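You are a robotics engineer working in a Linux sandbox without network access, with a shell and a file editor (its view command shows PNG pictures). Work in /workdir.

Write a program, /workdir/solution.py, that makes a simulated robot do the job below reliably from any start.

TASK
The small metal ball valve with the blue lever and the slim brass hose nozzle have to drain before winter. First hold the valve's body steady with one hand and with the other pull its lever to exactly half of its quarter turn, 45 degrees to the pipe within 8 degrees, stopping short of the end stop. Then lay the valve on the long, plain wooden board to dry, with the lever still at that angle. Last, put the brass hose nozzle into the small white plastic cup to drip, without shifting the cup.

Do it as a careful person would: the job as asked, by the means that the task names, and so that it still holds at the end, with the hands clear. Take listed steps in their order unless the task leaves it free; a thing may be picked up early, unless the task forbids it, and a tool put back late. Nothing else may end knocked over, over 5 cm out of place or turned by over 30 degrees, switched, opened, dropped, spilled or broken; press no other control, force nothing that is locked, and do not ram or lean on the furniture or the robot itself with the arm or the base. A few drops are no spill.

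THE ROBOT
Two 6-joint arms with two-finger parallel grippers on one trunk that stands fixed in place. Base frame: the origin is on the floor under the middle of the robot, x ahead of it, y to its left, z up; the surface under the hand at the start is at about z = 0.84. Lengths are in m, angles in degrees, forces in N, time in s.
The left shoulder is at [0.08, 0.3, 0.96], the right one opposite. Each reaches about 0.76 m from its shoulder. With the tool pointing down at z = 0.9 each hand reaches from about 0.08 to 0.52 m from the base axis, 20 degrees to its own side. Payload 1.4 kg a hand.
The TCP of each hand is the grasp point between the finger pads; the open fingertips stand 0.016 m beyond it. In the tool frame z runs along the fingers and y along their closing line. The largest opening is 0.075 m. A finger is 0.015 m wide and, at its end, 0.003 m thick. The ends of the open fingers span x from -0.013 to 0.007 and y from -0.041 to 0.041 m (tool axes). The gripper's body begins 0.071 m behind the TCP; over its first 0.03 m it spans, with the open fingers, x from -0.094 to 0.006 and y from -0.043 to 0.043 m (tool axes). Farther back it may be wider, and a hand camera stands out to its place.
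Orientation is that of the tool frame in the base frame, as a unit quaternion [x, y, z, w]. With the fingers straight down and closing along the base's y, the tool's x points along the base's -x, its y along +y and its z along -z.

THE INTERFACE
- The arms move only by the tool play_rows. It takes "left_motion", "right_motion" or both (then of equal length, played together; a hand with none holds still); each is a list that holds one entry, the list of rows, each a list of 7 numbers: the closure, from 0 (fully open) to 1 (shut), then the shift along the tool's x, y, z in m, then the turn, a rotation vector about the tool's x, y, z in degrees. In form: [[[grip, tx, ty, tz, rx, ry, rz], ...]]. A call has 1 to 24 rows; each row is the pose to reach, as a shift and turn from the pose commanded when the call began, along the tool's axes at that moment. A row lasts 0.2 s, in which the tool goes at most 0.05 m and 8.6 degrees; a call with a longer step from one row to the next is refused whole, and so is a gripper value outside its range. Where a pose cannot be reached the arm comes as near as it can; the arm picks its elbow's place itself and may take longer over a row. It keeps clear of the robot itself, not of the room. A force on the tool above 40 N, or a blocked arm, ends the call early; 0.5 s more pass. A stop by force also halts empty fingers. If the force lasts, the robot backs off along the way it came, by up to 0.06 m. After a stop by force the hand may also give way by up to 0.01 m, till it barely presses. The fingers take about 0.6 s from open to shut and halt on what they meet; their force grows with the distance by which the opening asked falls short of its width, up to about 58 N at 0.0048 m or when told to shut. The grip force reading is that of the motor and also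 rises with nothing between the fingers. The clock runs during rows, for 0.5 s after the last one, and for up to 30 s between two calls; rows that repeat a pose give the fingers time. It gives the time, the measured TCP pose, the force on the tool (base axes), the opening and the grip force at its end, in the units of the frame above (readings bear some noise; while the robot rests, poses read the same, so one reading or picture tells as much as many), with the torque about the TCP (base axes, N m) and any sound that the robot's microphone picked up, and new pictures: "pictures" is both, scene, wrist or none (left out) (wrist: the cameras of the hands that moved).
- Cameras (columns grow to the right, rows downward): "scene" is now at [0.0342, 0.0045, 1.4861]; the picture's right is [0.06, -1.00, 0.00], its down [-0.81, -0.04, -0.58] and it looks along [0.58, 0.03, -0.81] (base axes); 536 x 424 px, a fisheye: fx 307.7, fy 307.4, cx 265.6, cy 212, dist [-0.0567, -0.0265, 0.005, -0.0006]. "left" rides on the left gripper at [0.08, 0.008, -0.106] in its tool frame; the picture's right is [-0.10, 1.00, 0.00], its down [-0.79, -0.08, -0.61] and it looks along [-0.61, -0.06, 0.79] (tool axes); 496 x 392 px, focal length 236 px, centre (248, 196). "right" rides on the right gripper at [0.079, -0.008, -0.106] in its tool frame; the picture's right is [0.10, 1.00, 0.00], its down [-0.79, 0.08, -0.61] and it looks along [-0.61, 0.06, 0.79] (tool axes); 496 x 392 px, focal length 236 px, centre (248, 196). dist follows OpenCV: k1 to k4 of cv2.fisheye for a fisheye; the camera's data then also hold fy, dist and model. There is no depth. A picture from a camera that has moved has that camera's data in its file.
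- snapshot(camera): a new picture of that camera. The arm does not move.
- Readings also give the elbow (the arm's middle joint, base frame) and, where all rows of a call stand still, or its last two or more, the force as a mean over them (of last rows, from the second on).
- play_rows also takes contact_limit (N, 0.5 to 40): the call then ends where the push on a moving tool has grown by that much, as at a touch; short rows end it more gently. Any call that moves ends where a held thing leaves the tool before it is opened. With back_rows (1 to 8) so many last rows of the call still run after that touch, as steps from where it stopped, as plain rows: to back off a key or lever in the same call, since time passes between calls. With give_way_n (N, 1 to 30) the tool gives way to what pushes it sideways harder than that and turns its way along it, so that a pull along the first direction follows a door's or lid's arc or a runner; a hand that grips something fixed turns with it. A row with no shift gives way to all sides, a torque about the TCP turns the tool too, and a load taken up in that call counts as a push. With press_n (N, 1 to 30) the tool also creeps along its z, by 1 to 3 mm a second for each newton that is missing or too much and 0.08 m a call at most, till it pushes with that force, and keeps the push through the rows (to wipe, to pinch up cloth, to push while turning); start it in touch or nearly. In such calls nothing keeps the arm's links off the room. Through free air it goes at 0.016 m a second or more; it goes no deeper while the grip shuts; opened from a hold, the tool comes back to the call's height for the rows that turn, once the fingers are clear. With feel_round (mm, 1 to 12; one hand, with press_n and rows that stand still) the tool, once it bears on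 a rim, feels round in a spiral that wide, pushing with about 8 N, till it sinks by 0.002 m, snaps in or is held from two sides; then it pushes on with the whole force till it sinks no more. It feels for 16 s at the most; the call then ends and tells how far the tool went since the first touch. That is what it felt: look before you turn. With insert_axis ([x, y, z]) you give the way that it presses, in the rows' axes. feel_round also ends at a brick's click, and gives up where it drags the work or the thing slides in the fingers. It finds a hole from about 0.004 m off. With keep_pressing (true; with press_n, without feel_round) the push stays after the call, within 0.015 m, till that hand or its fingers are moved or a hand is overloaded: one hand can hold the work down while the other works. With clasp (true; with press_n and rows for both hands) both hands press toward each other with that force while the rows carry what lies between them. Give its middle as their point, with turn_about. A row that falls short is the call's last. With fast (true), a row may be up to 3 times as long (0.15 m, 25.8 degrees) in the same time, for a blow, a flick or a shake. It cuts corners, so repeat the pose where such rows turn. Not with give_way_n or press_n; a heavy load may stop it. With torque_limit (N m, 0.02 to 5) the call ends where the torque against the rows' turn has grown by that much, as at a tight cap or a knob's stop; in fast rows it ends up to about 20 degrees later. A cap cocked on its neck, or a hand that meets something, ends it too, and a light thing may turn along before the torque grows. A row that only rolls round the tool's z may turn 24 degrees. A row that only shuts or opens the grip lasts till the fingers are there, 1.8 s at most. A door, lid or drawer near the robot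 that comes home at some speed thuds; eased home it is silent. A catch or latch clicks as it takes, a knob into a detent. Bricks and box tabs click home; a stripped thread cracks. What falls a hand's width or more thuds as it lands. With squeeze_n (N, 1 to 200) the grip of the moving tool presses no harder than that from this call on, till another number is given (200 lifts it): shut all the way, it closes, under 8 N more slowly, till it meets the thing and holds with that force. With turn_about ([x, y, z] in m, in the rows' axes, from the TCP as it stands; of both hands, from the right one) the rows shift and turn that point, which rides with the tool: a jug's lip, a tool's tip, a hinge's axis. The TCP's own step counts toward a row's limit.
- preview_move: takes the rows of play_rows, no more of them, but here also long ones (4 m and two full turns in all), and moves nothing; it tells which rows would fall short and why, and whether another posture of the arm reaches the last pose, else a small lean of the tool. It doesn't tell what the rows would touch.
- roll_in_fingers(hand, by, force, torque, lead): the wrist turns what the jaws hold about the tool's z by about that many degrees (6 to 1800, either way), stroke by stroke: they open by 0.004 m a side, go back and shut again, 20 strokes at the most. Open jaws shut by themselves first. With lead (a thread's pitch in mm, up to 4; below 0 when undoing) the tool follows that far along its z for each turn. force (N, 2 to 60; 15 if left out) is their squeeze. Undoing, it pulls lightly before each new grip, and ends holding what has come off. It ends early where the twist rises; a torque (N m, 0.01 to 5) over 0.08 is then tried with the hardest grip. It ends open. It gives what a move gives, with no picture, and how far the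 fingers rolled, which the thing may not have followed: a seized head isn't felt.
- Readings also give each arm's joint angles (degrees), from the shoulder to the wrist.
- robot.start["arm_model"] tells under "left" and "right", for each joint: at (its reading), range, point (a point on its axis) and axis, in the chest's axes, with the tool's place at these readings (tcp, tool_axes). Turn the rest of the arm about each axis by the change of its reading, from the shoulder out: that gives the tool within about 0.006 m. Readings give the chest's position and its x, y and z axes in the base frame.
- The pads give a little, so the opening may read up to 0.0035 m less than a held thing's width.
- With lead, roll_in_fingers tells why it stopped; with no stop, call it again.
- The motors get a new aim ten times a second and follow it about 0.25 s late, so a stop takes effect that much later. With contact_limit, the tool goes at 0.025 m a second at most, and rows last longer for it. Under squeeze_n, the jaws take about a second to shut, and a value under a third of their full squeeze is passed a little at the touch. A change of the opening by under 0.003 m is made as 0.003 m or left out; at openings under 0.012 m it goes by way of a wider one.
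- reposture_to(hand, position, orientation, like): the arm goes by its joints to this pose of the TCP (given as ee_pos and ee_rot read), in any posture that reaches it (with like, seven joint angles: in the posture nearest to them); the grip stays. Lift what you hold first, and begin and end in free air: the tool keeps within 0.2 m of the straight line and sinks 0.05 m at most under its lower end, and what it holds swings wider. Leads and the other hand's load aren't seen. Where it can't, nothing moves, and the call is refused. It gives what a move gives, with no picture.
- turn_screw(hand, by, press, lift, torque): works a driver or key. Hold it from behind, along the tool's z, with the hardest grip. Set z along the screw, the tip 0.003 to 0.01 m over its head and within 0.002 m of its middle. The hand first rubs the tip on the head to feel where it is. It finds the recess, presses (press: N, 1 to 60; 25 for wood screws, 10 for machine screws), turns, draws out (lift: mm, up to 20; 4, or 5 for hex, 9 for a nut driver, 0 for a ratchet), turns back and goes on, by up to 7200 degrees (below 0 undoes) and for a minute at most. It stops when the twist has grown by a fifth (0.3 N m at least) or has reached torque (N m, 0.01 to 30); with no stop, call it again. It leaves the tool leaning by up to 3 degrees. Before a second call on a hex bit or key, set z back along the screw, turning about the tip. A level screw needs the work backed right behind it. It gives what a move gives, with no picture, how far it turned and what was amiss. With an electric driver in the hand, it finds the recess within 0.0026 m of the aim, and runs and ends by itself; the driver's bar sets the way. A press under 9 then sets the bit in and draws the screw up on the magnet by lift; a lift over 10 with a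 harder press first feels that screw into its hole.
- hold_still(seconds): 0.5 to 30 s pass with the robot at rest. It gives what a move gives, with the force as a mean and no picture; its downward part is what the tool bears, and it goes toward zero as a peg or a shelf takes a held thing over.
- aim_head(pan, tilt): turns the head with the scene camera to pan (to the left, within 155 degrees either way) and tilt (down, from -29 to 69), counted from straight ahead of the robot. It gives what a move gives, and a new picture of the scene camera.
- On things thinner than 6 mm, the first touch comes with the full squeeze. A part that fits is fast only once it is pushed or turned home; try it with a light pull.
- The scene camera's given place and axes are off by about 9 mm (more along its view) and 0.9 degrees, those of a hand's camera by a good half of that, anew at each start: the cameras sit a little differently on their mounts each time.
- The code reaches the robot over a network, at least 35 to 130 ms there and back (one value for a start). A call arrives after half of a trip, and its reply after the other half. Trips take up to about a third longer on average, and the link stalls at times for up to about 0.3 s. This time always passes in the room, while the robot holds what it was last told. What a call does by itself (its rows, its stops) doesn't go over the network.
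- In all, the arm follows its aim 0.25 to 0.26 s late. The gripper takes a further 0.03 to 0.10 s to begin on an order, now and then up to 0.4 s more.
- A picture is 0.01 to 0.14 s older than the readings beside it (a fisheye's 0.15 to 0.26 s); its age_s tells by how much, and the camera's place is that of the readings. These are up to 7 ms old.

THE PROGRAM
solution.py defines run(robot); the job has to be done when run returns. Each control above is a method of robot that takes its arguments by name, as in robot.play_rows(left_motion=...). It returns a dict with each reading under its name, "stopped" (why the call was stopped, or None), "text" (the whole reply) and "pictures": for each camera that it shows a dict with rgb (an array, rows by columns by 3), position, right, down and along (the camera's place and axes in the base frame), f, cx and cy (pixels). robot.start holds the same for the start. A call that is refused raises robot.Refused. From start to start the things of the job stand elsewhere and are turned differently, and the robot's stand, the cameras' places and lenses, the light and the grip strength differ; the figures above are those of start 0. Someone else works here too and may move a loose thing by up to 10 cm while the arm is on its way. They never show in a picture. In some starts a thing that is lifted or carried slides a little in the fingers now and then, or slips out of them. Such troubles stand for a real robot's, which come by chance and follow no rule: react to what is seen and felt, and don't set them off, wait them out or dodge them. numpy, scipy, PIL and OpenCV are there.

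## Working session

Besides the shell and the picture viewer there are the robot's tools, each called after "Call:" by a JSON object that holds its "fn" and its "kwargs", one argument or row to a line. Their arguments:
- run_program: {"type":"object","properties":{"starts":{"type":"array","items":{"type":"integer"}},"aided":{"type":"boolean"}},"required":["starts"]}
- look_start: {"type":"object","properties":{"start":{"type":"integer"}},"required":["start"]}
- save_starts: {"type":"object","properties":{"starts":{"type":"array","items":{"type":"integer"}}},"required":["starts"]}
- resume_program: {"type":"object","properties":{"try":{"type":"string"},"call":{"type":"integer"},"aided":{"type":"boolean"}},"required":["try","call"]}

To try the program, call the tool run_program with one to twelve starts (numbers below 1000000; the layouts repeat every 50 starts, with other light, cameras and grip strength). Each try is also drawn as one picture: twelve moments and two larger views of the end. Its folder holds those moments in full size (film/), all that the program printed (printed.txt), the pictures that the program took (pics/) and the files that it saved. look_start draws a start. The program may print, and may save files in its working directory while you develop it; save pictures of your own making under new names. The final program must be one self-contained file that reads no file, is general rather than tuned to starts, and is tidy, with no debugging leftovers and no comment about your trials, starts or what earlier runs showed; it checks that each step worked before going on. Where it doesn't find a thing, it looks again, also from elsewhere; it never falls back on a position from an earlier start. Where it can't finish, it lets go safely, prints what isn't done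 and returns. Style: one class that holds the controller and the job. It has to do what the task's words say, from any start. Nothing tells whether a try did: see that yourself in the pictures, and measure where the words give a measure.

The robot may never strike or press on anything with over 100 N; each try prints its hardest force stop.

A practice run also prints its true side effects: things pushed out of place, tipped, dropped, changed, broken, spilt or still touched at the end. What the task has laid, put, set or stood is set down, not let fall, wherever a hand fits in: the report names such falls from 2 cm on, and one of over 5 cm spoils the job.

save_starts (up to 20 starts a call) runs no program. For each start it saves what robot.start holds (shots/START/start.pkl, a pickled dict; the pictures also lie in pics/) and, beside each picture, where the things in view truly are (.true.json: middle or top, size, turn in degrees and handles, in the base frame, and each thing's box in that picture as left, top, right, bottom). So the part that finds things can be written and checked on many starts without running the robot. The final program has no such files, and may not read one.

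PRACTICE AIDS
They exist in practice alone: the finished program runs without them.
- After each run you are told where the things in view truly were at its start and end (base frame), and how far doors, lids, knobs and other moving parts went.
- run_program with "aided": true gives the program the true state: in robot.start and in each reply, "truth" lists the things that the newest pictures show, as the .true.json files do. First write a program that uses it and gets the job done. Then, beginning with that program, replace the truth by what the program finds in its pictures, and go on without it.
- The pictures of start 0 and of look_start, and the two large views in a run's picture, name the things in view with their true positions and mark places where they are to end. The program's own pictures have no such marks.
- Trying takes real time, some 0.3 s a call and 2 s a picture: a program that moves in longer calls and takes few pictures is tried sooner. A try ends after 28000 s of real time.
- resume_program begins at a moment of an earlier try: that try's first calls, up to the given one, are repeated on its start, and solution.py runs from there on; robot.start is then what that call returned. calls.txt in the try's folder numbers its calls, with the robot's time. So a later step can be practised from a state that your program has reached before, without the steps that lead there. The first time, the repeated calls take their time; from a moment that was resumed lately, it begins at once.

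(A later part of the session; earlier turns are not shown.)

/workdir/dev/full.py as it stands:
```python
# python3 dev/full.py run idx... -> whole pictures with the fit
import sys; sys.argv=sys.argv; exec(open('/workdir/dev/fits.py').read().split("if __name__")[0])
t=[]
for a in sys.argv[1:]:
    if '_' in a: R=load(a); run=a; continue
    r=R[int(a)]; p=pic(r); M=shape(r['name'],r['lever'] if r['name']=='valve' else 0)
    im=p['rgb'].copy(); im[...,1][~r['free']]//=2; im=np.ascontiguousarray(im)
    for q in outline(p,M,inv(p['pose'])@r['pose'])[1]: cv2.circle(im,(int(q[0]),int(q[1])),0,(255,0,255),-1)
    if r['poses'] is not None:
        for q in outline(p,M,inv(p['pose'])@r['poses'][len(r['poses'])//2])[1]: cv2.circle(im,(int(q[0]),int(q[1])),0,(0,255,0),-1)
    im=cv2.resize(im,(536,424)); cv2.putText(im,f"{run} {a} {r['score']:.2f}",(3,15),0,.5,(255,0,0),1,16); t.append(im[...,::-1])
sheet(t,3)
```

Call:
{"fn": "run_program", "kwargs": {
  "starts": [63,64,25,37,45,48],
  "aided": true
}}

```text
start 63: the program ran to its end; ended at 715 s after 323 calls; force stops 2, the hardest at 49 N; side effects: none; picture: runs/035_start63/film.png
truly, at the start (base frame, m): ball valve middle [0.678, 0.009, 0.862], turned -97.0 degrees; ball valve lever middle [0.676, -0.006, 0.888], turned to 0.0 degrees (shut 90.0, open 0.0); oak shelf board middle [0.464, 0.101, 0.85], turned 136.0 degrees; hose nozzle middle [0.713, 0.083, 0.882], turned 90.0 degrees; mixing cup middle [0.7, 0.194, 0.873], turned -16.0 degrees; chore list middle [0.585, -0.28, 0.84], its own corners [[0.634, -0.206, 0.84], [0.524, -0.215, 0.84], [0.536, -0.355, 0.84], [0.646, -0.345, 0.84]], 100% lying open; trailer hubcap middle [0.49, -0.55, 0.853], turned -90.0 degrees;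 wheel cloth middle [0.727, -0.447, 0.843], its own corners [[0.796, -0.522, 0.844], [0.799, -0.383, 0.843], [0.661, -0.375, 0.845], [0.658, -0.514, 0.843]], 100% lying open; tin of paste wax middle [0.78, -0.26, 0.853], turned 90.0 degrees; sanding block middle [0.79, -0.1, 0.855], turned 90.0 degrees
truly, at the end (base frame, m): ball valve middle [0.458, -0.2, 0.856], turned -43.0 degrees; ball valve lever middle [0.451, -0.228, 0.849], turned to -0.0 degrees (shut 90.0, open 0.0); oak shelf board middle [0.464, 0.101, 0.85], turned 136.0 degrees; hose nozzle middle [0.713, 0.083, 0.882], turned 90.0 degrees; mixing cup middle [0.7, 0.194, 0.873], turned -16.0 degrees; trailer hubcap middle [0.49, -0.55, 0.853], turned -90.0 degrees; chore list middle [0.585, -0.28, 0.84], its own corners [[0.634, -0.206, 0.84], [0.524, -0.215, 0.84], [0.536, -0.355, 0.84], [0.646, -0.345, 0.84]], 100% lying open
truly, parts that move: ball valve lever turns from 90 (shut) to 0 (open) degrees: 0 at the start, 0 to 0 on the way, -0 at the end
Not done: setting the lever and laying the valve on the board; putting the nozzle into the cup (a move was stopped: stopped in row 2 (right hand): the force on the tool passed its limit at 49 N (the readings are from after the stop); the commanded pose is now the measured one).

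start 64: the program ran to its end; ended at 210 s after 134 calls; force stops 0; side effects: none; picture: runs/035_start64/film.png
truly, at the start (base frame, m): ball valve middle [0.594, -0.086, 0.862], turned 120.0 degrees; ball valve lever middle [0.587, -0.073, 0.888], turned to 0.0 degrees (shut 90.0, open 0.0); oak shelf board middle [0.498, 0.093, 0.85], turned -178.0 degrees; hose nozzle middle [0.622, 0.004, 0.882], turned 17.0 degrees; mixing cup middle [0.568, 0.202, 0.873], turned 9.0 degrees; chore list middle [0.585, -0.28, 0.84], its own corners [[0.634, -0.206, 0.84], [0.524, -0.215, 0.84], [0.536, -0.355, 0.84], [0.646, -0.345, 0.84]], 100% lying open; trailer hubcap middle [0.49, -0.55, 0.853], turned -90.0 degrees; wheel cloth middle [0.727, -0.447, 0.843], its own corners [[0.796, -0.522, 0.844], [0.799, -0.383, 0.843], [0.661, -0.375, 0.845], [0.658, -0.514, 0.843]], 100% lying open; tin of paste wax middle [0.78, -0.26, 0.853], turned 90.0 degrees; waxing brush middle [0.77, 0.142, 0.882], turned 90.0 degrees; sanding block middle [0.79, -0.1, 0.855], turned 90.0 degrees
truly, at the end (base frame, m): ball valve middle [0.503, 0.095, 0.882], turned 13.0 degrees; ball valve lever middle [0.516, 0.088, 0.908], turned to 43.2 degrees (shut 90.0, open 0.0); oak shelf board middle [0.498, 0.093, 0.85], turned -178.0 degrees; hose nozzle middle [0.574, 0.2, 0.886], turned -55.0 degrees; mixing cup middle [0.569, 0.201, 0.873], turned 9.0 degrees; trailer hubcap middle [0.49, -0.55, 0.853], turned -90.0 degrees; chore list middle [0.585, -0.28, 0.84], its own corners [[0.634, -0.206, 0.84], [0.524, -0.215, 0.84], [0.536, -0.355, 0.84], [0.646, -0.345, 0.84]], 100% lying open
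truly, parts that move: ball valve lever turns from 90 (shut) to 0 (open) degrees: 0 at the start, 0 to 43.2 on the way, 43.2 at the end
Done.

start 25: the program ran to its end; ended at 203 s after 132 calls; force stops 1, the hardest at 95 N; side effects: mixing cup was pushed out of place; picture: runs/035_start25/film.png
truly, at the start (base frame, m): ball valve middle [0.573, -0.068, 0.862], turned 104.0 degrees; ball valve lever middle [0.569, -0.054, 0.888], turned to 0.0 degrees (shut 90.0, open 0.0); oak shelf board middle [0.478, 0.094, 0.85], turned 176.0 degrees; hose nozzle middle [0.734, 0.093, 0.882], turned -151.0 degrees; mixing cup middle [0.701, 0.194, 0.873], turned 103.0 degrees; chore list middle [0.585, -0.28, 0.84], its own corners [[0.634, -0.206, 0.84], [0.524, -0.215, 0.84], [0.536, -0.355, 0.84], [0.646, -0.345, 0.84]], 100% lying open; trailer hubcap middle [0.49, -0.55, 0.853], turned -90.0 degrees; wheel cloth middle [0.727, -0.447, 0.843], its own corners [[0.796, -0.522, 0.844], [0.799, -0.383, 0.843], [0.661, -0.375, 0.845], [0.658, -0.514, 0.843]], 100% lying open; tin of paste wax middle [0.78, -0.26, 0.853], turned 90.0 degrees; sanding block middle [0.79, -0.1, 0.855], turned 90.0 degrees
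truly, at the end (base frame, m): ball valve middle [0.479, 0.102, 0.882], turned -4.0 degrees; ball valve lever middle [0.489, 0.091, 0.908], turned to 45.4 degrees (shut 90.0, open 0.0); oak shelf board middle [0.478, 0.094, 0.85], turned 176.0 degrees; hose nozzle middle [0.695, 0.104, 0.886], turned -157.0 degrees; mixing cup middle [0.681, 0.113, 0.873], turned 123.0 degrees; trailer hubcap middle [0.49, -0.55, 0.853], turned -90.0 degrees; chore list middle [0.585, -0.28, 0.84], its own corners [[0.634, -0.206, 0.84], [0.524, -0.215, 0.84], [0.536, -0.355, 0.84], [0.646, -0.345, 0.84]], 100% lying open
truly, parts that move: ball valve lever turns from 90 (shut) to 0 (open) degrees: 0 at the start, 0 to 45.4 on the way, 45.4 at the end; second garage door section turns from -4 (shut) to 100 (open) degrees: 0 at the start, 0 to 0 on the way, 0 at the end
Done.

start 37: the program ran to its end; ended at 223 s after 151 calls; force stops 0; side effects: none; picture: runs/035_start37/film.png
truly, at the start (base frame, m): ball valve middle [0.578, -0.148, 0.862], turned -160.0 degrees; ball valve lever middle [0.564, -0.153, 0.888], turned to 0.0 degrees (shut 90.0, open 0.0); oak shelf board middle [0.389, 0.03, 0.85], turned -106.0 degrees; hose nozzle middle [0.618, 0.007, 0.882], turned -25.0 degrees; mixing cup middle [0.59, 0.079, 0.873], turned -96.0 degrees; chore list middle [0.535, -0.33, 0.84], its own corners [[0.584, -0.256, 0.84], [0.474, -0.265, 0.84], [0.486, -0.405, 0.84], [0.596, -0.395, 0.84]], 100% lying open; trailer hubcap middle [0.44, -0.6, 0.853], turned -90.0 degrees; tin of paste wax middle [0.73, -0.31, 0.853], turned 90.0 degrees; wheel cloth middle [0.677, -0.497, 0.843], its own corners [[0.746, -0.572, 0.844], [0.749, -0.433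, 0.843], [0.611, -0.425, 0.845], [0.608, -0.564, 0.843]], 100% lying open; sanding block middle [0.74, -0.15, 0.855], turned 90.0 degrees
truly, at the end (base frame, m): ball valve middle [0.387, 0.048, 0.882], turned 73.0 degrees; ball valve lever middle [0.4, 0.055, 0.908], turned to 43.4 degrees (shut 90.0, open 0.0); oak shelf board middle [0.389, 0.03, 0.85], turned -106.0 degrees; hose nozzle middle [0.593, 0.08, 0.887], turned -18.0 degrees; mixing cup middle [0.592, 0.079, 0.873], turned -95.0 degrees; chore list middle [0.535, -0.33, 0.84], its own corners [[0.584, -0.256, 0.84], [0.474, -0.265, 0.84], [0.486, -0.405, 0.84], [0.596, -0.395, 0.84]], 100% lying open; trailer hubcap middle [0.44, -0.6, 0.853], turned -90.0 degrees; wheel cloth middle [0.677, -0.497, 0.843], its own corners [[0.746, -0.572, 0.844], [0.749, -0.433, 0.843], [0.611, -0.425, 0.845], [0.608, -0.564, 0.843]], 100% lying open; tin of paste wax middle [0.73, -0.31, 0.853], turned 90.0 degrees
truly, parts that move: ball valve lever turns from 90 (shut) to 0 (open) degrees: 0 at the start, 0 to 43.4 on the way, 43.4 at the end; spray bottle trigger turns from 0 (shut) to 20 (open) degrees: -0 at the start, -0 to -0 on the way, -0 at the end
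Done.

start 45: the program ran to its end; ended at 287 s after 177 calls; force stops 0; side effects: none; picture: runs/035_start45/film.png
truly, at the start (base frame, m): ball valve middle [0.569, -0.073, 0.862], turned -84.0 degrees; ball valve lever middle [0.571, -0.088, 0.888], turned to 0.0 degrees (shut 90.0, open 0.0); oak shelf board middle [0.454, 0.022, 0.85], turned 95.0 degrees; hose nozzle middle [0.626, -0.067, 0.882], turned 92.0 degrees; mixing cup middle [0.589, 0.128, 0.873], turned 5.0 degrees; chore list middle [0.585, -0.28, 0.84], its own corners [[0.634, -0.206, 0.84], [0.524, -0.215, 0.84], [0.536, -0.355, 0.84], [0.646, -0.345, 0.84]], 100% lying open; trailer hubcap middle [0.49, -0.55, 0.853], turned -90.0 degrees; wheel cloth middle [0.727, -0.447, 0.843], its own corners [[0.796, -0.522, 0.844], [0.799, -0.383, 0.843], [0.661, -0.375, 0.845], [0.658, -0.514, 0.843]], 100% lying open; tin of paste wax middle [0.78, -0.26, 0.853], turned 90.0 degrees; waxing brush middle [0.736, 0.107, 0.882], turned 90.0 degrees; sanding block middle [0.79, -0.1, 0.855], turned 90.0 degrees
truly, at the end (base frame, m): ball valve middle [0.462, 0.034, 0.882], turned 95.0 degrees; ball valve lever middle [0.472, 0.046, 0.908], turned to 44.2 degrees (shut 90.0, open 0.0); oak shelf board middle [0.454, 0.022, 0.85], turned 95.0 degrees; hose nozzle middle [0.596, 0.129, 0.887], turned 95.0 degrees; mixing cup middle [0.59, 0.129, 0.873], turned 4.0 degrees; trailer hubcap middle [0.49, -0.55, 0.853], turned -90.0 degrees; chore list middle [0.585, -0.28, 0.84], its own corners [[0.634, -0.206, 0.84], [0.524, -0.215, 0.84], [0.536, -0.355, 0.84], [0.646, -0.345, 0.84]], 100% lying open; wheel cloth middle [0.727, -0.447, 0.843], its own corners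 [[0.796, -0.522, 0.844], [0.799, -0.383, 0.843], [0.661, -0.375, 0.845], [0.658, -0.514, 0.843]], 100% lying open
truly, parts that move: ball valve lever turns from 90 (shut) to 0 (open) degrees: 0 at the start, 0 to 44.2 on the way, 44.2 at the end; spray bottle trigger turns from 0 (shut) to 20 (open) degrees: -0 at the start, -0 to -0 on the way, -0 at the end
Done.

start 48: the program ran to its end; ended at 393 s after 256 calls; force stops 0; side effects: none; picture: runs/035_start48/film.png
truly, at the start (base frame, m): ball valve middle [0.619, -0.191, 0.862], turned -68.0 degrees; ball valve lever middle [0.625, -0.205, 0.888], turned to 0.0 degrees (shut 90.0, open 0.0); oak shelf board middle [0.49, -0.04, 0.85], turned 99.0 degrees; hose nozzle middle [0.69, -0.027, 0.882], turned 7.0 degrees; mixing cup middle [0.6, 0.141, 0.873], turned -160.0 degrees; chore list middle [0.585, -0.33, 0.84], its own corners [[0.634, -0.256, 0.84], [0.524, -0.265, 0.84], [0.536, -0.405, 0.84], [0.646, -0.395, 0.84]], 100% lying open; trailer hubcap middle [0.49, -0.6, 0.853], turned -90.0 degrees; tin of paste wax middle [0.78, -0.31, 0.853], turned 90.0 degrees; wheel cloth middle [0.727, -0.497, 0.843], its own corners [[0.796, -0.572, 0.844], [0.799, -0.433, 0.843], [0.661, -0.425, 0.845], [0.658, -0.564, 0.843]], 100% lying open; sanding block middle [0.79, -0.15, 0.855], turned 90.0 degrees
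truly, at the end (base frame, m): ball valve middle [0.491, -0.032, 0.882], turned 86.0 degrees; ball valve lever middle [0.502, -0.022, 0.908], turned to 44.6 degrees (shut 90.0, open 0.0); oak shelf board middle [0.487, -0.041, 0.85], turned 98.0 degrees; hose nozzle middle [0.601, 0.141, 0.887], turned 94.0 degrees; mixing cup middle [0.602, 0.14, 0.873], turned -160.0 degrees; chore list middle [0.585, -0.33, 0.84], its own corners [[0.634, -0.256, 0.84], [0.524, -0.265, 0.84], [0.536, -0.405, 0.84], [0.646, -0.395, 0.84]], 100% lying open; trailer hubcap middle [0.49, -0.6, 0.853], turned -90.0 degrees
truly, parts that move: ball valve lever turns from 90 (shut) to 0 (open) degrees: 0 at the start, 0 to 44.6 on the way, 44.6 at the end
Done.
```

```bash
cd /workdir && python3 dev/sum.py 035 | cut -c1-330 | grep -v '^ *$' | head -60; grep -n "STOP" -B14 -A6 runs/035_start25/log.txt | cut -c1-150 | head -50
```

```text
035_start25 Done. cup 83
   take:v,r,c0.86,o75,D ~~ STOP stopped in row 4 (rig h[-30 0 16|46 w26] L0/0.0 L44/45.4 h[-34 0 17|45 w26] rel(z0.883 t4) take:n,l,c3.85,o75,D h[2 -1 61|65 w16] h[2 -1 61|64 w16] 
   !189 stand_nozzle/lower: the nozzle does not come down
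   ~~ STOP stopped in row 5 (lef 
   !196 survey/travel: a move was stopped: stopped in row 5 left hand: the force on the tool passed its limi
   ~the arm can't take that pose rel(z0.897 t7)
035_start37 Done. cup 2
   take:v,r,c3.00,o75,- h[34 0 23|37 w26] h[35 0 23|36 w26] rel(z0.863 t6) take:v,r,c0.34,o75,D h[-29 0 20|29 w26] L0/0.0 L42/43.4 h[-31 0 21|29 w26] rel(z0.883 t5) take:n,r,c1.09,o40,D h[-1 0 62|57 w17] h[-1 0 62|56 w17] rel(z0.888 t5)
035_start45 Done. cup 1
   take:v,r,c3.77,o75,- ~~ STOP stopped in row 7 (rig 
   !45 pick/take: the valve slipped
   !56 recover/lower: the valve does not come down
   HOP ~~ STOP stopped in row 5 (rig 
   !65 survey/travel: the valve slipped
   take:v,r,c3.45,o52,- h[31 -1 20|45 w26] h[31 -1 19|43 w26] 
   !111 settle: the valve slipped
   ~~ STOP stopped in row 5 (rig 
   !116 recover/travel: the valve slipped
   take:v,r,c0.52,o75,D h[-28 1 18|26 w26] L1/0.1 L44/44.2 h[-29 1 18|33 w26] rel(z0.884 t6) take:n,l,c0.81,o75,D h[1 -1 57|65 w18] h[1 -2 58|65 w18] rel(z0.887 t2)
035_start48 Done. cup 2
   take:v,r,c1.54,o75,D ~~ STOP stopped in row 7 (rig 
   !44 pick/take: the valve slipped
   take:v,r,c0.06,o75,D h[-32 0 19|36 w26] L0/0.0 L44/44.6 h[-29 0 19|41 w26] rel(z0.883 t4) take:n,l,c2.62,o75,D ~~ STOP stopped in row 7 (lef 
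   !187 pick/take: the nozzle slipped
   take:n,r,c3.29,o75,D h[-3 0 63|72 w15] h[-3 -2 64|72 w15] ~~ STOP stopped in row 3 (rig 
   !273 stand_nozzle/lower: a move was stopped: stopped in row 3 right hand: the arm was blocked hand on som
   rel(z0.884 t8) take:n,r,c4.83,o75,- h[-2 0 72|66 w13] h[6 1 70|63 w13] rel(z0.883 t3) take:n,l,c0.00,o75,D h[-2 2 57|50 w20] h[-2 2 57|48 w20] rel(z0.888 t9)
035_start63 Not done cup 0
   take:v,r,c14.01,o75,- h[42 0 17|53 w26] ~~ STOP stopped in row 7 (rig 
   !50 travel: the valve slipped
   take:v,r,c3.85,o52,- h[32 10 22|17 w26] h[28 8 21|15 w26] rel(z0.862 t59) take:v,r,c0.69,o52,D h[-37 12 19|8 w28] ~~ STOP stopped in row 17 (ri 
   !166 set_lever/present_valve/travel: a move was stopped: stopped in row 17 right hand: the arm was blocke
   HOP rel(z0.862 t99) take:v,r,c0.58,o52,D h[-36 11 24|27 w26] ~joint 6 at its end  L0/0.0 ~joint 4 at its end  HOP ~joint 4 at its end  HOP ~joint 4 at its end  HOP 
   !273 set_lever/present_valve/travel: the right arm does not get where it should
   ~joint 4 at its end  ~joint 6 at its end  L-2/0.0 ~joint 4 at its end  HOP ~joint 4 at its end  ~joint 6 at its end  L-2/0.0 ~joint 4 at its end  HOP ~joint 4 at its end  HOP ~joint 4 at its end  HOP 
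   !362 set_lever/present_valve/travel: the right arm does not get where it should
   rel(z0.857 t93) take:v,r,c0.58,o52,D h[-36 10 19|7 w28] ~joint 4 at its end  HOP ~joint 4 at its end  HOP ~joint 4 at its end  HOP 
   !445 set_lever/present_valve/travel: the right arm does not get where it should
   ~joint 4 at its end  HOP ~joint 4 at its end  HOP ~joint 4 at its end  HOP 
   !476 set_lever/present_valve/travel: the right arm does not get where it should
   !493 recover/lower: the valve does not come down
   rel(z0.86 t104) take:v,r,c0.58,o52,D ~~ STOP stopped in row 2 (rig 
   !541 pick/take/settle: a move was stopped: stopped in row 2 right hand: the force on the to
035_start64 Done. cup 1
   NUDGE take:v,r,c0.02,o75,D h[-33 0 19|40 w26] L2/0.0 L42/43.2 h[-36 0 20|40 w26] rel(z0.883 t4) take:n,l,c0.04,o75,D h[3 0 60|53 w17] h[2 0 60|55 w17] rel(z0.887 t1)
24-    = find [570 -66 842|103 -1 2]
25-    head_error [0.009, -0.014, 0.0] [571 -66 840|103 0 0]
26-    choose_grasp <valve right c0.86 o75 D [-31 0 21|155 44 -180]>
27-    > take <valve right c0.86 o75 D [-31 0 21|155 44 -180]> [570 -66 842|103 -1 2] t=27 #14
28-      travel r [572 -130 913|-104 44 177] miss [-1, 2, 0] clear 25 #15
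29-      fit5 valve 0.57 [571 -66 841|103 -1 3] d [1, 0, 0]
30-      head_error [0.008, -0.014, 0.0] [572 -66 840|103 0 0]
31-      settle r [576 -113 879|-105 44 176] miss [-1, 1, -1] clear 17 #18
32-      fit6 valve 0.60 [572 -68 842|103 -1 2] d [1, -2, 1]
33-      head_error [0.006, -0.012, 0.0] [573 -68 840|103 0 0]
34-      settle r [580 -98 862|-105 44 176] miss [1, 1, -5] clear 0 #23
35-      fit7 valve 0.56 [573 -68 843|103 -1 3] d [1, 0, 1]
36-      head_error [0.006, -0.012, 0.0] [574 -68 840|103 0 0]
37-      settle r [581 -98 863|-105 44 176] miss [1, 0, 1] clear 5 #28
38:      ~ STOP stopped in row 4 (right hand): the held thing left the tool; the commanded pose is now the measured one
39-         TRUE ball valve ([0.587, -0.066, 0.863], 79.0, 2)
40-      grip r 0.0259
41-      grip r 0.0256
42-         TRUE ball valve ([0.582, -0.068, 0.905], 79.0, 3)
43-      fit8 valve 0.43 [581 -73 884|78 3 5] d [1, -1, 13]
44-      hold [-30 0 16|-179 46 -179] 0.0256
--
179-    settle l [710 166 983|172 64 -178] miss [0, 0, 2] clear 19 #113
180-    > lower [710 166 943|172 64 -178] t=173 #113
181-      . [715.6, 163.8, 985.8]
182-         TRUE hose nozzle ([0.717, 0.167, 0.949], -142.0, 5)
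183-         TRUE mixing cup ([0.703, 0.193, 0.876], 102.0, 6)
184-      . [716.0, 164.0, 985.1]
185-         TRUE hose nozzle ([0.719, 0.166, 0.949], -143.0, 5)
186-         TRUE mixing cup ([0.703, 0.192, 0.877], 102.0, 7)
187-      . [714.6, 164.2, 984.5]
188-         TRUE mixing cup ([0.703, 0.192, 0.877], 102.0, 8)
189-      ! drain_nozzle/stand_nozzle/lower: RuntimeError('the nozzle does not come down')
190-> recover t=178 #116
191-> drain_nozzle t=180 #117
192-  > survey nozzle cup t=180 #117
193:    ~ STOP stopped in row 5 (left hand): the force on the tool passed its limit at 95 N (the readings are from after the stop); the commanded pose
194-       TRUE hose nozzle ([0.709, 0.15, 0.9], -149.0, 15)
195-       TRUE mixing cup ([0.701, 0.167, 0.873], 95.0, 0)
196-    ! drain_nozzle/survey/travel: RuntimeError('a move was stopped: stopped in row 5 (left hand): the force on the tool passed its limit at 95 N (
197-> recover t=181 #118
198-     TRUE hose nozzle ([0.709, 0.15, 0.899], -149.0, 15)
199-     TRUE mixing cup ([0.701, 0.168, 0.873], 95.0, 0)
```

```bash
cd /workdir && sed -n 150,180p runs/035_start25/log.txt | cut -c1-140; sed -n 200,222p runs/035_start25/log.txt | cut -c1-140; python3 dev/full.py 035_start25 $(sed -n 150,180p runs/035_start25/log.txt | grep -o "^ *fit[0-9]* cup" | grep -o "[0-9]*" | head -6)
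```

```text
      fit28 nozzle 0.54 [725 87 885|0 -3 -3] d [0, 0, 2]
      hold [2 -1 61|152 65 -178] 0.0165
  > stand_nozzle t=155 #98
       TRUE hose nozzle ([0.622, 0.259, 0.976], -140.0, 26)
    travel l [633 258 1001|171 42 -179] miss [0, -1, 4] clear 79 #99
    fit29 cup 0.61 [711 192 863|30 -3 -4] d [2, 4, 23]
    = find_cup [706 194 863|0 0 0]
    fit30 nozzle 0.47 [609 260 950|21 19 10] d [0, 0, 0]
    hold [2 -1 61|152 64 -178] 0.0165
       TRUE hose nozzle ([0.659, 0.212, 0.982], -141.0, 6)
    settle l [660 203 1021|172 64 -178] miss [-1, 5, -2] clear 52 #102
       TRUE hose nozzle ([0.659, 0.212, 0.981], -141.0, 6)
    fit31 cup 0.53 [707 184 864|0 -4 -3] d [-2, -8, 1]
       TRUE hose nozzle ([0.703, 0.192, 0.994], -142.0, 5)
       TRUE hose nozzle ([0.705, 0.191, 0.982], -142.0, 5)
       TRUE hose nozzle ([0.705, 0.191, 0.974], -142.0, 5)
    settle l [704 187 1015|172 64 -178] miss [0, -1, -4] clear 44 #106
    fit32 cup 0.37 [704 167 878|0 4 1] d [4, -21, 14]
       TRUE hose nozzle ([0.711, 0.172, 0.987], -142.0, 5)
    settle l [710 166 1024|172 64 -178] miss [0, 1, -1] clear 57 #108
    fit33 cup 0.22 [701 174 887|0 5 0] d [-3, 8, 9]
    > confirm_cup t=169 #109
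      fit34 cup 0.65 [706 190 840|0 0 0] d [36, 30, 0]
      fit35 cup 0.65 [705 189 841|42 0 0] d [-1, 0, 1]
       TRUE hose nozzle ([0.714, 0.171, 0.951], -142.0, 5)
       TRUE hose nozzle ([0.717, 0.17, 0.949], -142.0, 4)
       TRUE mixing cup ([0.702, 0.194, 0.874], 103.0, 2)
       TRUE hose nozzle ([0.71, 0.17, 0.95], -142.0, 5)
       TRUE mixing cup ([0.699, 0.194, 0.873], 102.0, 0)
    settle l [710 166 983|172 64 -178] miss [0, 0, 2] clear 19 #113
    > lower [710 166 943|172 64 -178] t=173 #113
     TRUE hose nozzle ([0.726, 0.1, 0.927], -162.0, 10)
     TRUE mixing cup ([0.712, 0.117, 0.873], 101.0, 0)
  travel l [728 87 972|153 72 -177] miss [-4, 6, -6] clear 43 #120
  > lower [728 87 922|153 72 -177] t=184 #120
    . [726.0, 86.4, 943.1]
       TRUE hose nozzle ([0.728, 0.094, 0.904], -162.0, 11)
       TRUE mixing cup ([0.715, 0.111, 0.873], 102.0, 0)
    . [728.5, 85.8, 937.7]
       TRUE hose nozzle ([0.73, 0.093, 0.899], -162.0, 10)
       TRUE mixing cup ([0.717, 0.109, 0.873], 105.0, 0)
    . [731.4, 85.5, 937.0]
       TRUE hose nozzle ([0.734, 0.092, 0.898], -162.0, 10)
       TRUE mixing cup ([0.718, 0.106, 0.873], 110.0, 0)
    . [733.7, 85.0, 936.7]
       TRUE hose nozzle ([0.737, 0.091, 0.897], -162.0, 8)
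       TRUE mixing cup ([0.721, 0.105, 0.873], 110.0, 1)
    . [730.0, 86.7, 936.3]
       TRUE hose nozzle ([0.734, 0.091, 0.897], -163.0, 7)
       TRUE mixing cup ([0.719, 0.105, 0.873], 110.0, 0)
    . [727.9, 86.9, 935.9]
       TRUE hose nozzle ([0.733, 0.091, 0.897], -163.0, 6)
       TRUE mixing cup ([0.718, 0.106, 0.873], 110.0, 0)
  ~ left hand out of reach, approached as far as the arm can: row 1 (row 1: the arm can't take that pose from this posture; short by 0.0 m a
```

View /workdir/pics/m.png

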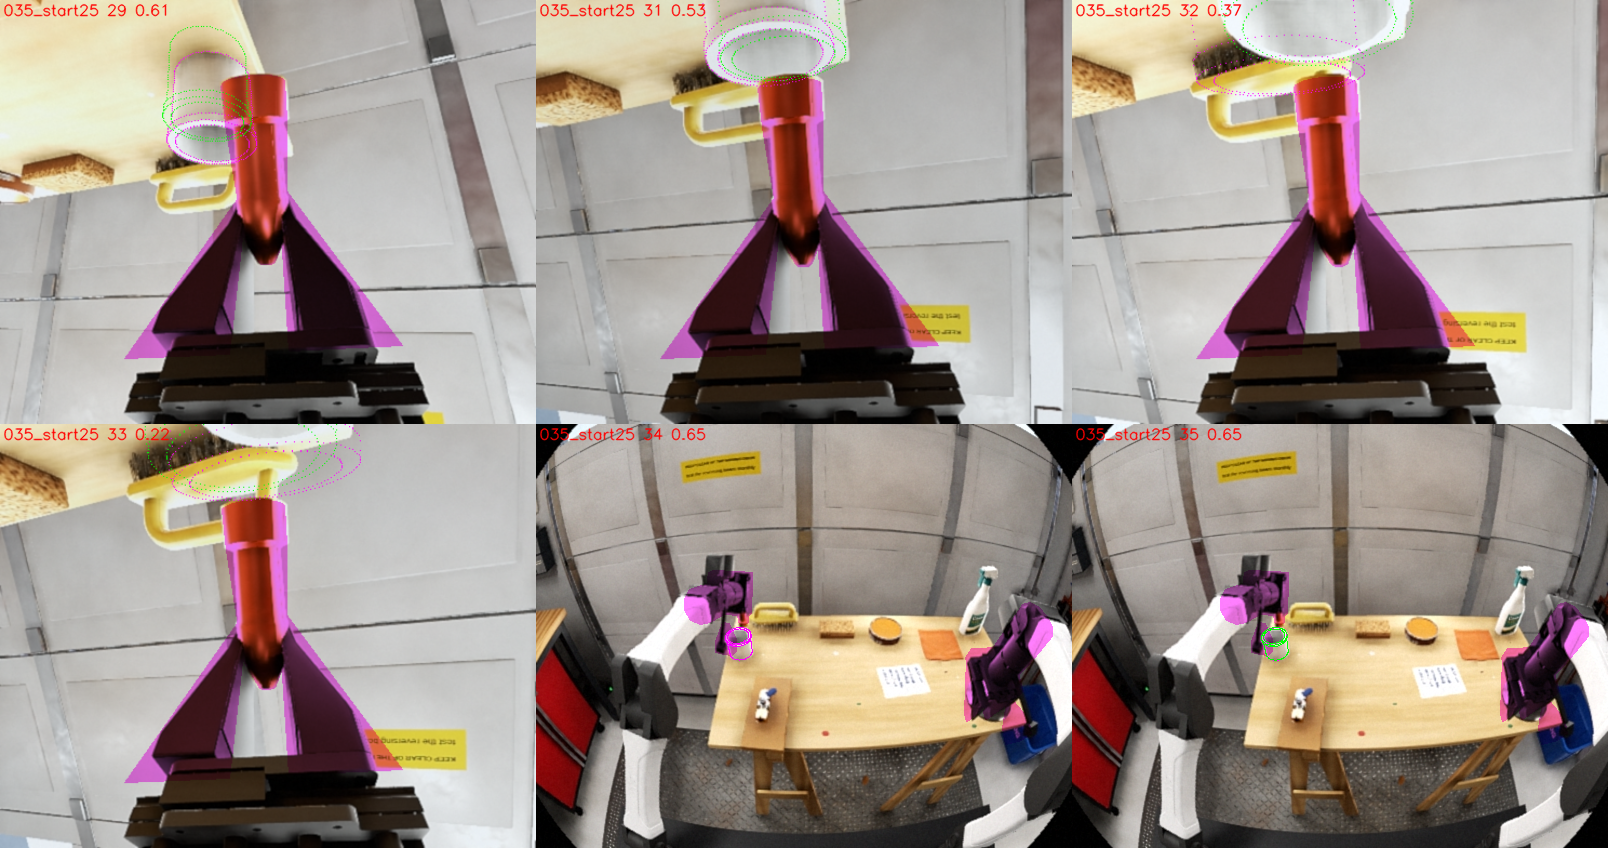

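```bash
cd /workdir && sed -n 38,70p runs/035_start45/log.txt | cut -c1-130; echo ...; sed -n 103,120p runs/035_start45/log.txt | cut -c1-130
```

```text
      settle r [571 -107 859|-112 43 173] miss [2, 0, 0] clear 0 #25
         TRUE ball valve ([0.576, -0.07, 0.862], -92.0, 0)
      grip r 0.0311
         TRUE ball valve ([0.583, -0.07, 0.862], -107.0, 0)
      grip r 0.0259
      ~ STOP stopped in row 7 (right hand): the held thing left the tool; the commanded pose is now the measured one
         TRUE ball valve ([0.58, -0.079, 0.862], -107.0, 0)
      ! drain_valve/pick/take: RuntimeError('the valve slipped')
> recover t=44 #28
  > lower [573 -106 859|-112 43 173] t=44 #29
    . [573.5, -107.6, 891.4]
       TRUE ball valve ([0.582, -0.078, 0.862], -107.0, 1)
    . [576.1, -105.2, 889.7]
       TRUE ball valve ([0.585, -0.074, 0.863], -107.0, 3)
    . [575.7, -106.2, 888.5]
       TRUE ball valve ([0.585, -0.075, 0.863], -107.0, 4)
    . [575.7, -107.0, 887.2]
       TRUE ball valve ([0.585, -0.075, 0.863], -107.0, 5)
    ! recover/lower: RuntimeError('the valve does not come down')
> recover t=50 #33
> drain_valve t=52 #34
  > survey board valve nozzle cup t=52 #34
       TRUE ball valve ([0.583, -0.073, 0.863], -106.0, 2)
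    > reposture right [575 -102 903|-111 40 174] t=53 #35
         TRUE ball valve ([0.579, -0.075, 0.863], -106.0, 3)
    ~ STOP stopped in row 5 (right hand): the held thing left the tool; the commanded pose is now the measured one
       TRUE ball valve ([0.561, -0.087, 0.862], -99.0, 0)
    ! drain_valve/survey/travel: RuntimeError('the valve slipped')
> recover t=56 #37
  grip r 0.04
  travel r [330 -360 1030|180 10 180] miss [2, -1, 2] clear 174 #41
> drain_valve t=65 #41
  > survey board valve nozzle cup t=65 #41
...
     TRUE ball valve ([0.489, -0.211, 0.927], 177.0, 34)
     TRUE ball valve ([0.451, -0.29, 0.922], 103.0, 6)
  travel r [445 -269 906|100 45 177] miss [1, 7, 8] clear 53 #64
  fit19 valve 0.35 [453 -294 896|101 0 -3] d [0, 1, 11]
  hold [31 -1 19|1 43 180] 0.0255
     TRUE ball valve ([0.469, -0.282, 0.863], 140.0, 1)
     TRUE ball valve lever 0.1
     TRUE ball valve ([0.457, -0.299, 0.862], 104.0, 0)
  ! drain_valve/settle: RuntimeError('the valve slipped')
> recover t=111 #67
  ~ STOP stopped in row 5 (right hand): the held thing left the tool; the commanded pose is now the measured one
     TRUE ball valve ([0.446, -0.296, 0.862], 101.0, 0)
     TRUE ball valve lever 0.2
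  ! recover/travel: RuntimeError('the valve slipped')
> recover t=114 #69
  grip r 0.04
  travel r [330 -360 1030|180 10 180] miss [4, 2, -2] clear 151 #73
> drain_valve t=124 #73
```

```bash
cd /workdir && sed -n 40,170p runs/035_start63/log.txt | grep -v 'head_err\|^ *\. ' | cut -c1-130 | awk '/TRUE/{last=$0;next}{if(last)print last; last=""; print}' | head -95
```

```text
         TRUE ball valve ([0.684, 0.012, 0.862], -103.0, 0)
      grip r 0.0346
         TRUE ball valve ([0.7, 0.01, 0.863], -131.0, 1)
      grip r 0.0256
         TRUE ball valve ([0.686, 0.004, 0.885], -131.0, 5)
      fit8 valve 0.37 [688 9 874|-133 -3 -2] d [8, 8, 12]
      hold [42 0 17|0 53 -180] 0.0256
  = choose_spot [425 -120 840|130 0 0]
  ~ STOP stopped in row 7 (right hand): the held thing left the tool; the commanded pose is now the measured one
     TRUE ball valve ([0.576, -0.029, 0.856], -139.0, 105)
  ! drain_valve/travel: RuntimeError('the valve slipped')
> recover t=54 #31
  grip r 0.0401
  travel r [330 -360 1030|180 10 180] miss [3, -3, 4] clear 176 #35
> drain_valve t=63 #35
  > survey board valve nozzle cup t=63 #35
    fit9 board 0.69 [468 107 840|135 0 0] d [38, 27, 0]
    fit10 board 0.69 [468 107 840|135 0 0] d [0, 0, 0]
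    fit11 valve 0.14 [560 -213 840|180 0 0] d [-30, 27, 0]
    fit12 valve 0.43 [591 -40 862|-140 0 105] d [-9, -27, 0]
    fit13 nozzle 0.64 [708 86 840|0 0 0] d [38, 165, 0]
    fit14 cup 0.66 [706 199 841|0 0 0] d [36, 39, 1]
    fit15 cup 0.69 [706 199 840|30 0 0] d [1, -1, 0]
    > inspect valve [658 -1 840|-138 0 0] t=64 #37
      travel r [532 -26 963|-56 -24 -158] miss [-4, -4, 1] clear 72 #39
      fit16 valve 0.59 [590 -37 869|-140 3 105] d [5, -3, -7]
      travel r [330 -360 1030|180 10 180] miss [6, 1, -2] clear 170 #42
    = inspect True
  board[468 107 840|135 0 0] nozzle[708 85 840|0 0 0] cup[706 199 840|30 0 0] valve[590 -37 861|-140 0 105]
  > pick valve t=98 #42
    choose_grasp <valve right c3.82 o52 - [31 9 19|-35 9 102]>
    travel r [492 -46 950|-121 31 -144] miss [-4, -3, 3] clear 70 #43
    fit17 valve 0.61 [590 -40 872|-142 4 106] d [2, -2, 10]
    = find [590 -40 872|-142 4 106]
    choose_grasp <valve right c3.85 o52 - [31 9 19|-35 9 102]>
    > take <valve right c3.85 o52 - [31 9 19|-35 9 102]> [590 -40 872|-142 4 106] t=102 #44
      travel r [515 -45 920|-120 34 -141] miss [2, 6, 7] clear 35 #45
      fit18 valve 0.59 [589 -43 872|-143 5 107] d [-1, -3, -1]
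      settle r [533 -46 888|-121 34 -140] miss [0, -2, -2] clear 0 #48
      fit19 valve 0.52 [587 -41 872|-142 5 106] d [-3, 1, 1]
         TRUE ball valve ([0.579, -0.026, 0.856], -144.0, 111)
      settle r [549 -44 872|-120 35 -141] miss [1, 1, 3] clear -12 #52
      fit20 valve 0.47 [588 -40 872|-146 0 109] d [2, 2, -1]
         TRUE ball valve ([0.58, -0.025, 0.856], -146.0, 111)
      settle r [550 -39 874|-125 30 -141] miss [1, 0, 1] clear -12 #54
         TRUE ball valve ([0.58, -0.027, 0.856], -145.0, 103)
      grip r 0.0283
         TRUE ball valve ([0.579, -0.026, 0.857], -142.0, 93)
      grip r 0.0256
         TRUE ball valve ([0.566, -0.032, 0.864], -141.0, 92)
      fit21 valve 0.56 [580 -45 871|-145 -6 92] d [0, 0, -2]
      hold [32 10 22|-32 17 117] 0.0256
  = choose_spot [464 -207 848|-80 0 60]
     TRUE ball valve ([0.452, -0.208, 0.92], -80.0, 63)
  travel r [456 -241 922|-80 36 -178] miss [4, 1, 2] clear 57 #59
  fit22 valve 0.66 [471 -206 911|-81 5 65] d [1, 2, -1]
  hold [28 8 21|-28 15 115] 0.0256
     TRUE ball valve ([0.448, -0.209, 0.904], -79.0, 59)
  settle r [455 -238 905|-81 32 178] miss [0, 0, 6] clear 46 #61
  > set_down [464 -207 848|-80 0 60] t=128 #61
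    > lower [455 -238 875|-81 32 178] t=128 #61
       TRUE ball valve ([0.442, -0.211, 0.857], -69.0, 92)
    grip r 0.0314
       TRUE ball valve ([0.438, -0.213, 0.856], -68.0, 105)
    grip r 0.0494
  > survey valve t=142 #71
    travel r [330 -360 1030|180 10 180] miss [3, -1, 1] clear 173 #72
    fit23 valve 0.13 [532 -246 840|-88 0 0] d [22, -6, 0]
    fit24 valve 0.41 [370 -204 861|-89 0 -105] d [37, 36, 0]
    > inspect valve [466 -207 852|-80 1 62] t=148 #74
      travel r [391 -195 972|-66 -18 -178] miss [0, -3, 1] clear 77 #76
      fit25 valve 0.64 [460 -202 866|-69 2 108] d [50, -5, 3]
      travel r [330 -360 1030|180 10 180] miss [4, 1, -2] clear 156 #79
    = inspect True
  board[469 106 840|135 0 0] nozzle[708 84 840|0 0 0] cup[707 197 840|30 0 0] valve[460 -202 861|-69 0 105]
  > pick valve t=176 #79
    choose_grasp <valve right c0.70 o52 D [-31 9 19|-149 8 -103]>
    travel r [380 -151 953|94 27 146] miss [1, 0, 3] clear 69 #80
    fit26 valve 0.59 [463 -206 866|-70 1 104] d [2, -4, 5]
    = find [463 -206 866|-70 1 104]
    choose_grasp <valve right c0.69 o52 D [-31 9 19|-149 8 -103]>
    > take <valve right c0.69 o52 D [-31 9 19|-149 8 -103]> [463 -206 866|-70 1 104] t=181 #81
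      travel r [405 -167 923|93 26 147] miss [0, 1, 7] clear 37 #82
      fit27 valve 0.61 [460 -205 867|-70 2 104] d [-3, 0, 2]
      settle r [415 -175 891|94 26 147] miss [1, 1, 0] clear 0 #84
      fit28 valve 0.53 [458 -205 867|-69 1 104] d [-2, 0, 0]
      settle r [427 -184 872|94 26 147] miss [-1, 1, 2] clear -10 #86
      fit29 valve 0.51 [457 -205 867|-69 2 106] d [-1, 1, 0]
      settle r [426 -183 871|93 26 146] miss [0, 1, 2] clear -11 #87
         TRUE ball valve ([0.438, -0.213, 0.856], -68.0, 104)
      grip r 0.0291
         TRUE ball valve ([0.437, -0.213, 0.856], -68.0, 103)
      grip r 0.0283
         TRUE ball valve ([0.426, -0.217, 0.885], -68.0, 99)
      fit30 valve 0.39 [453 -203 884|-57 20 111] d [3, 1, -2]
```

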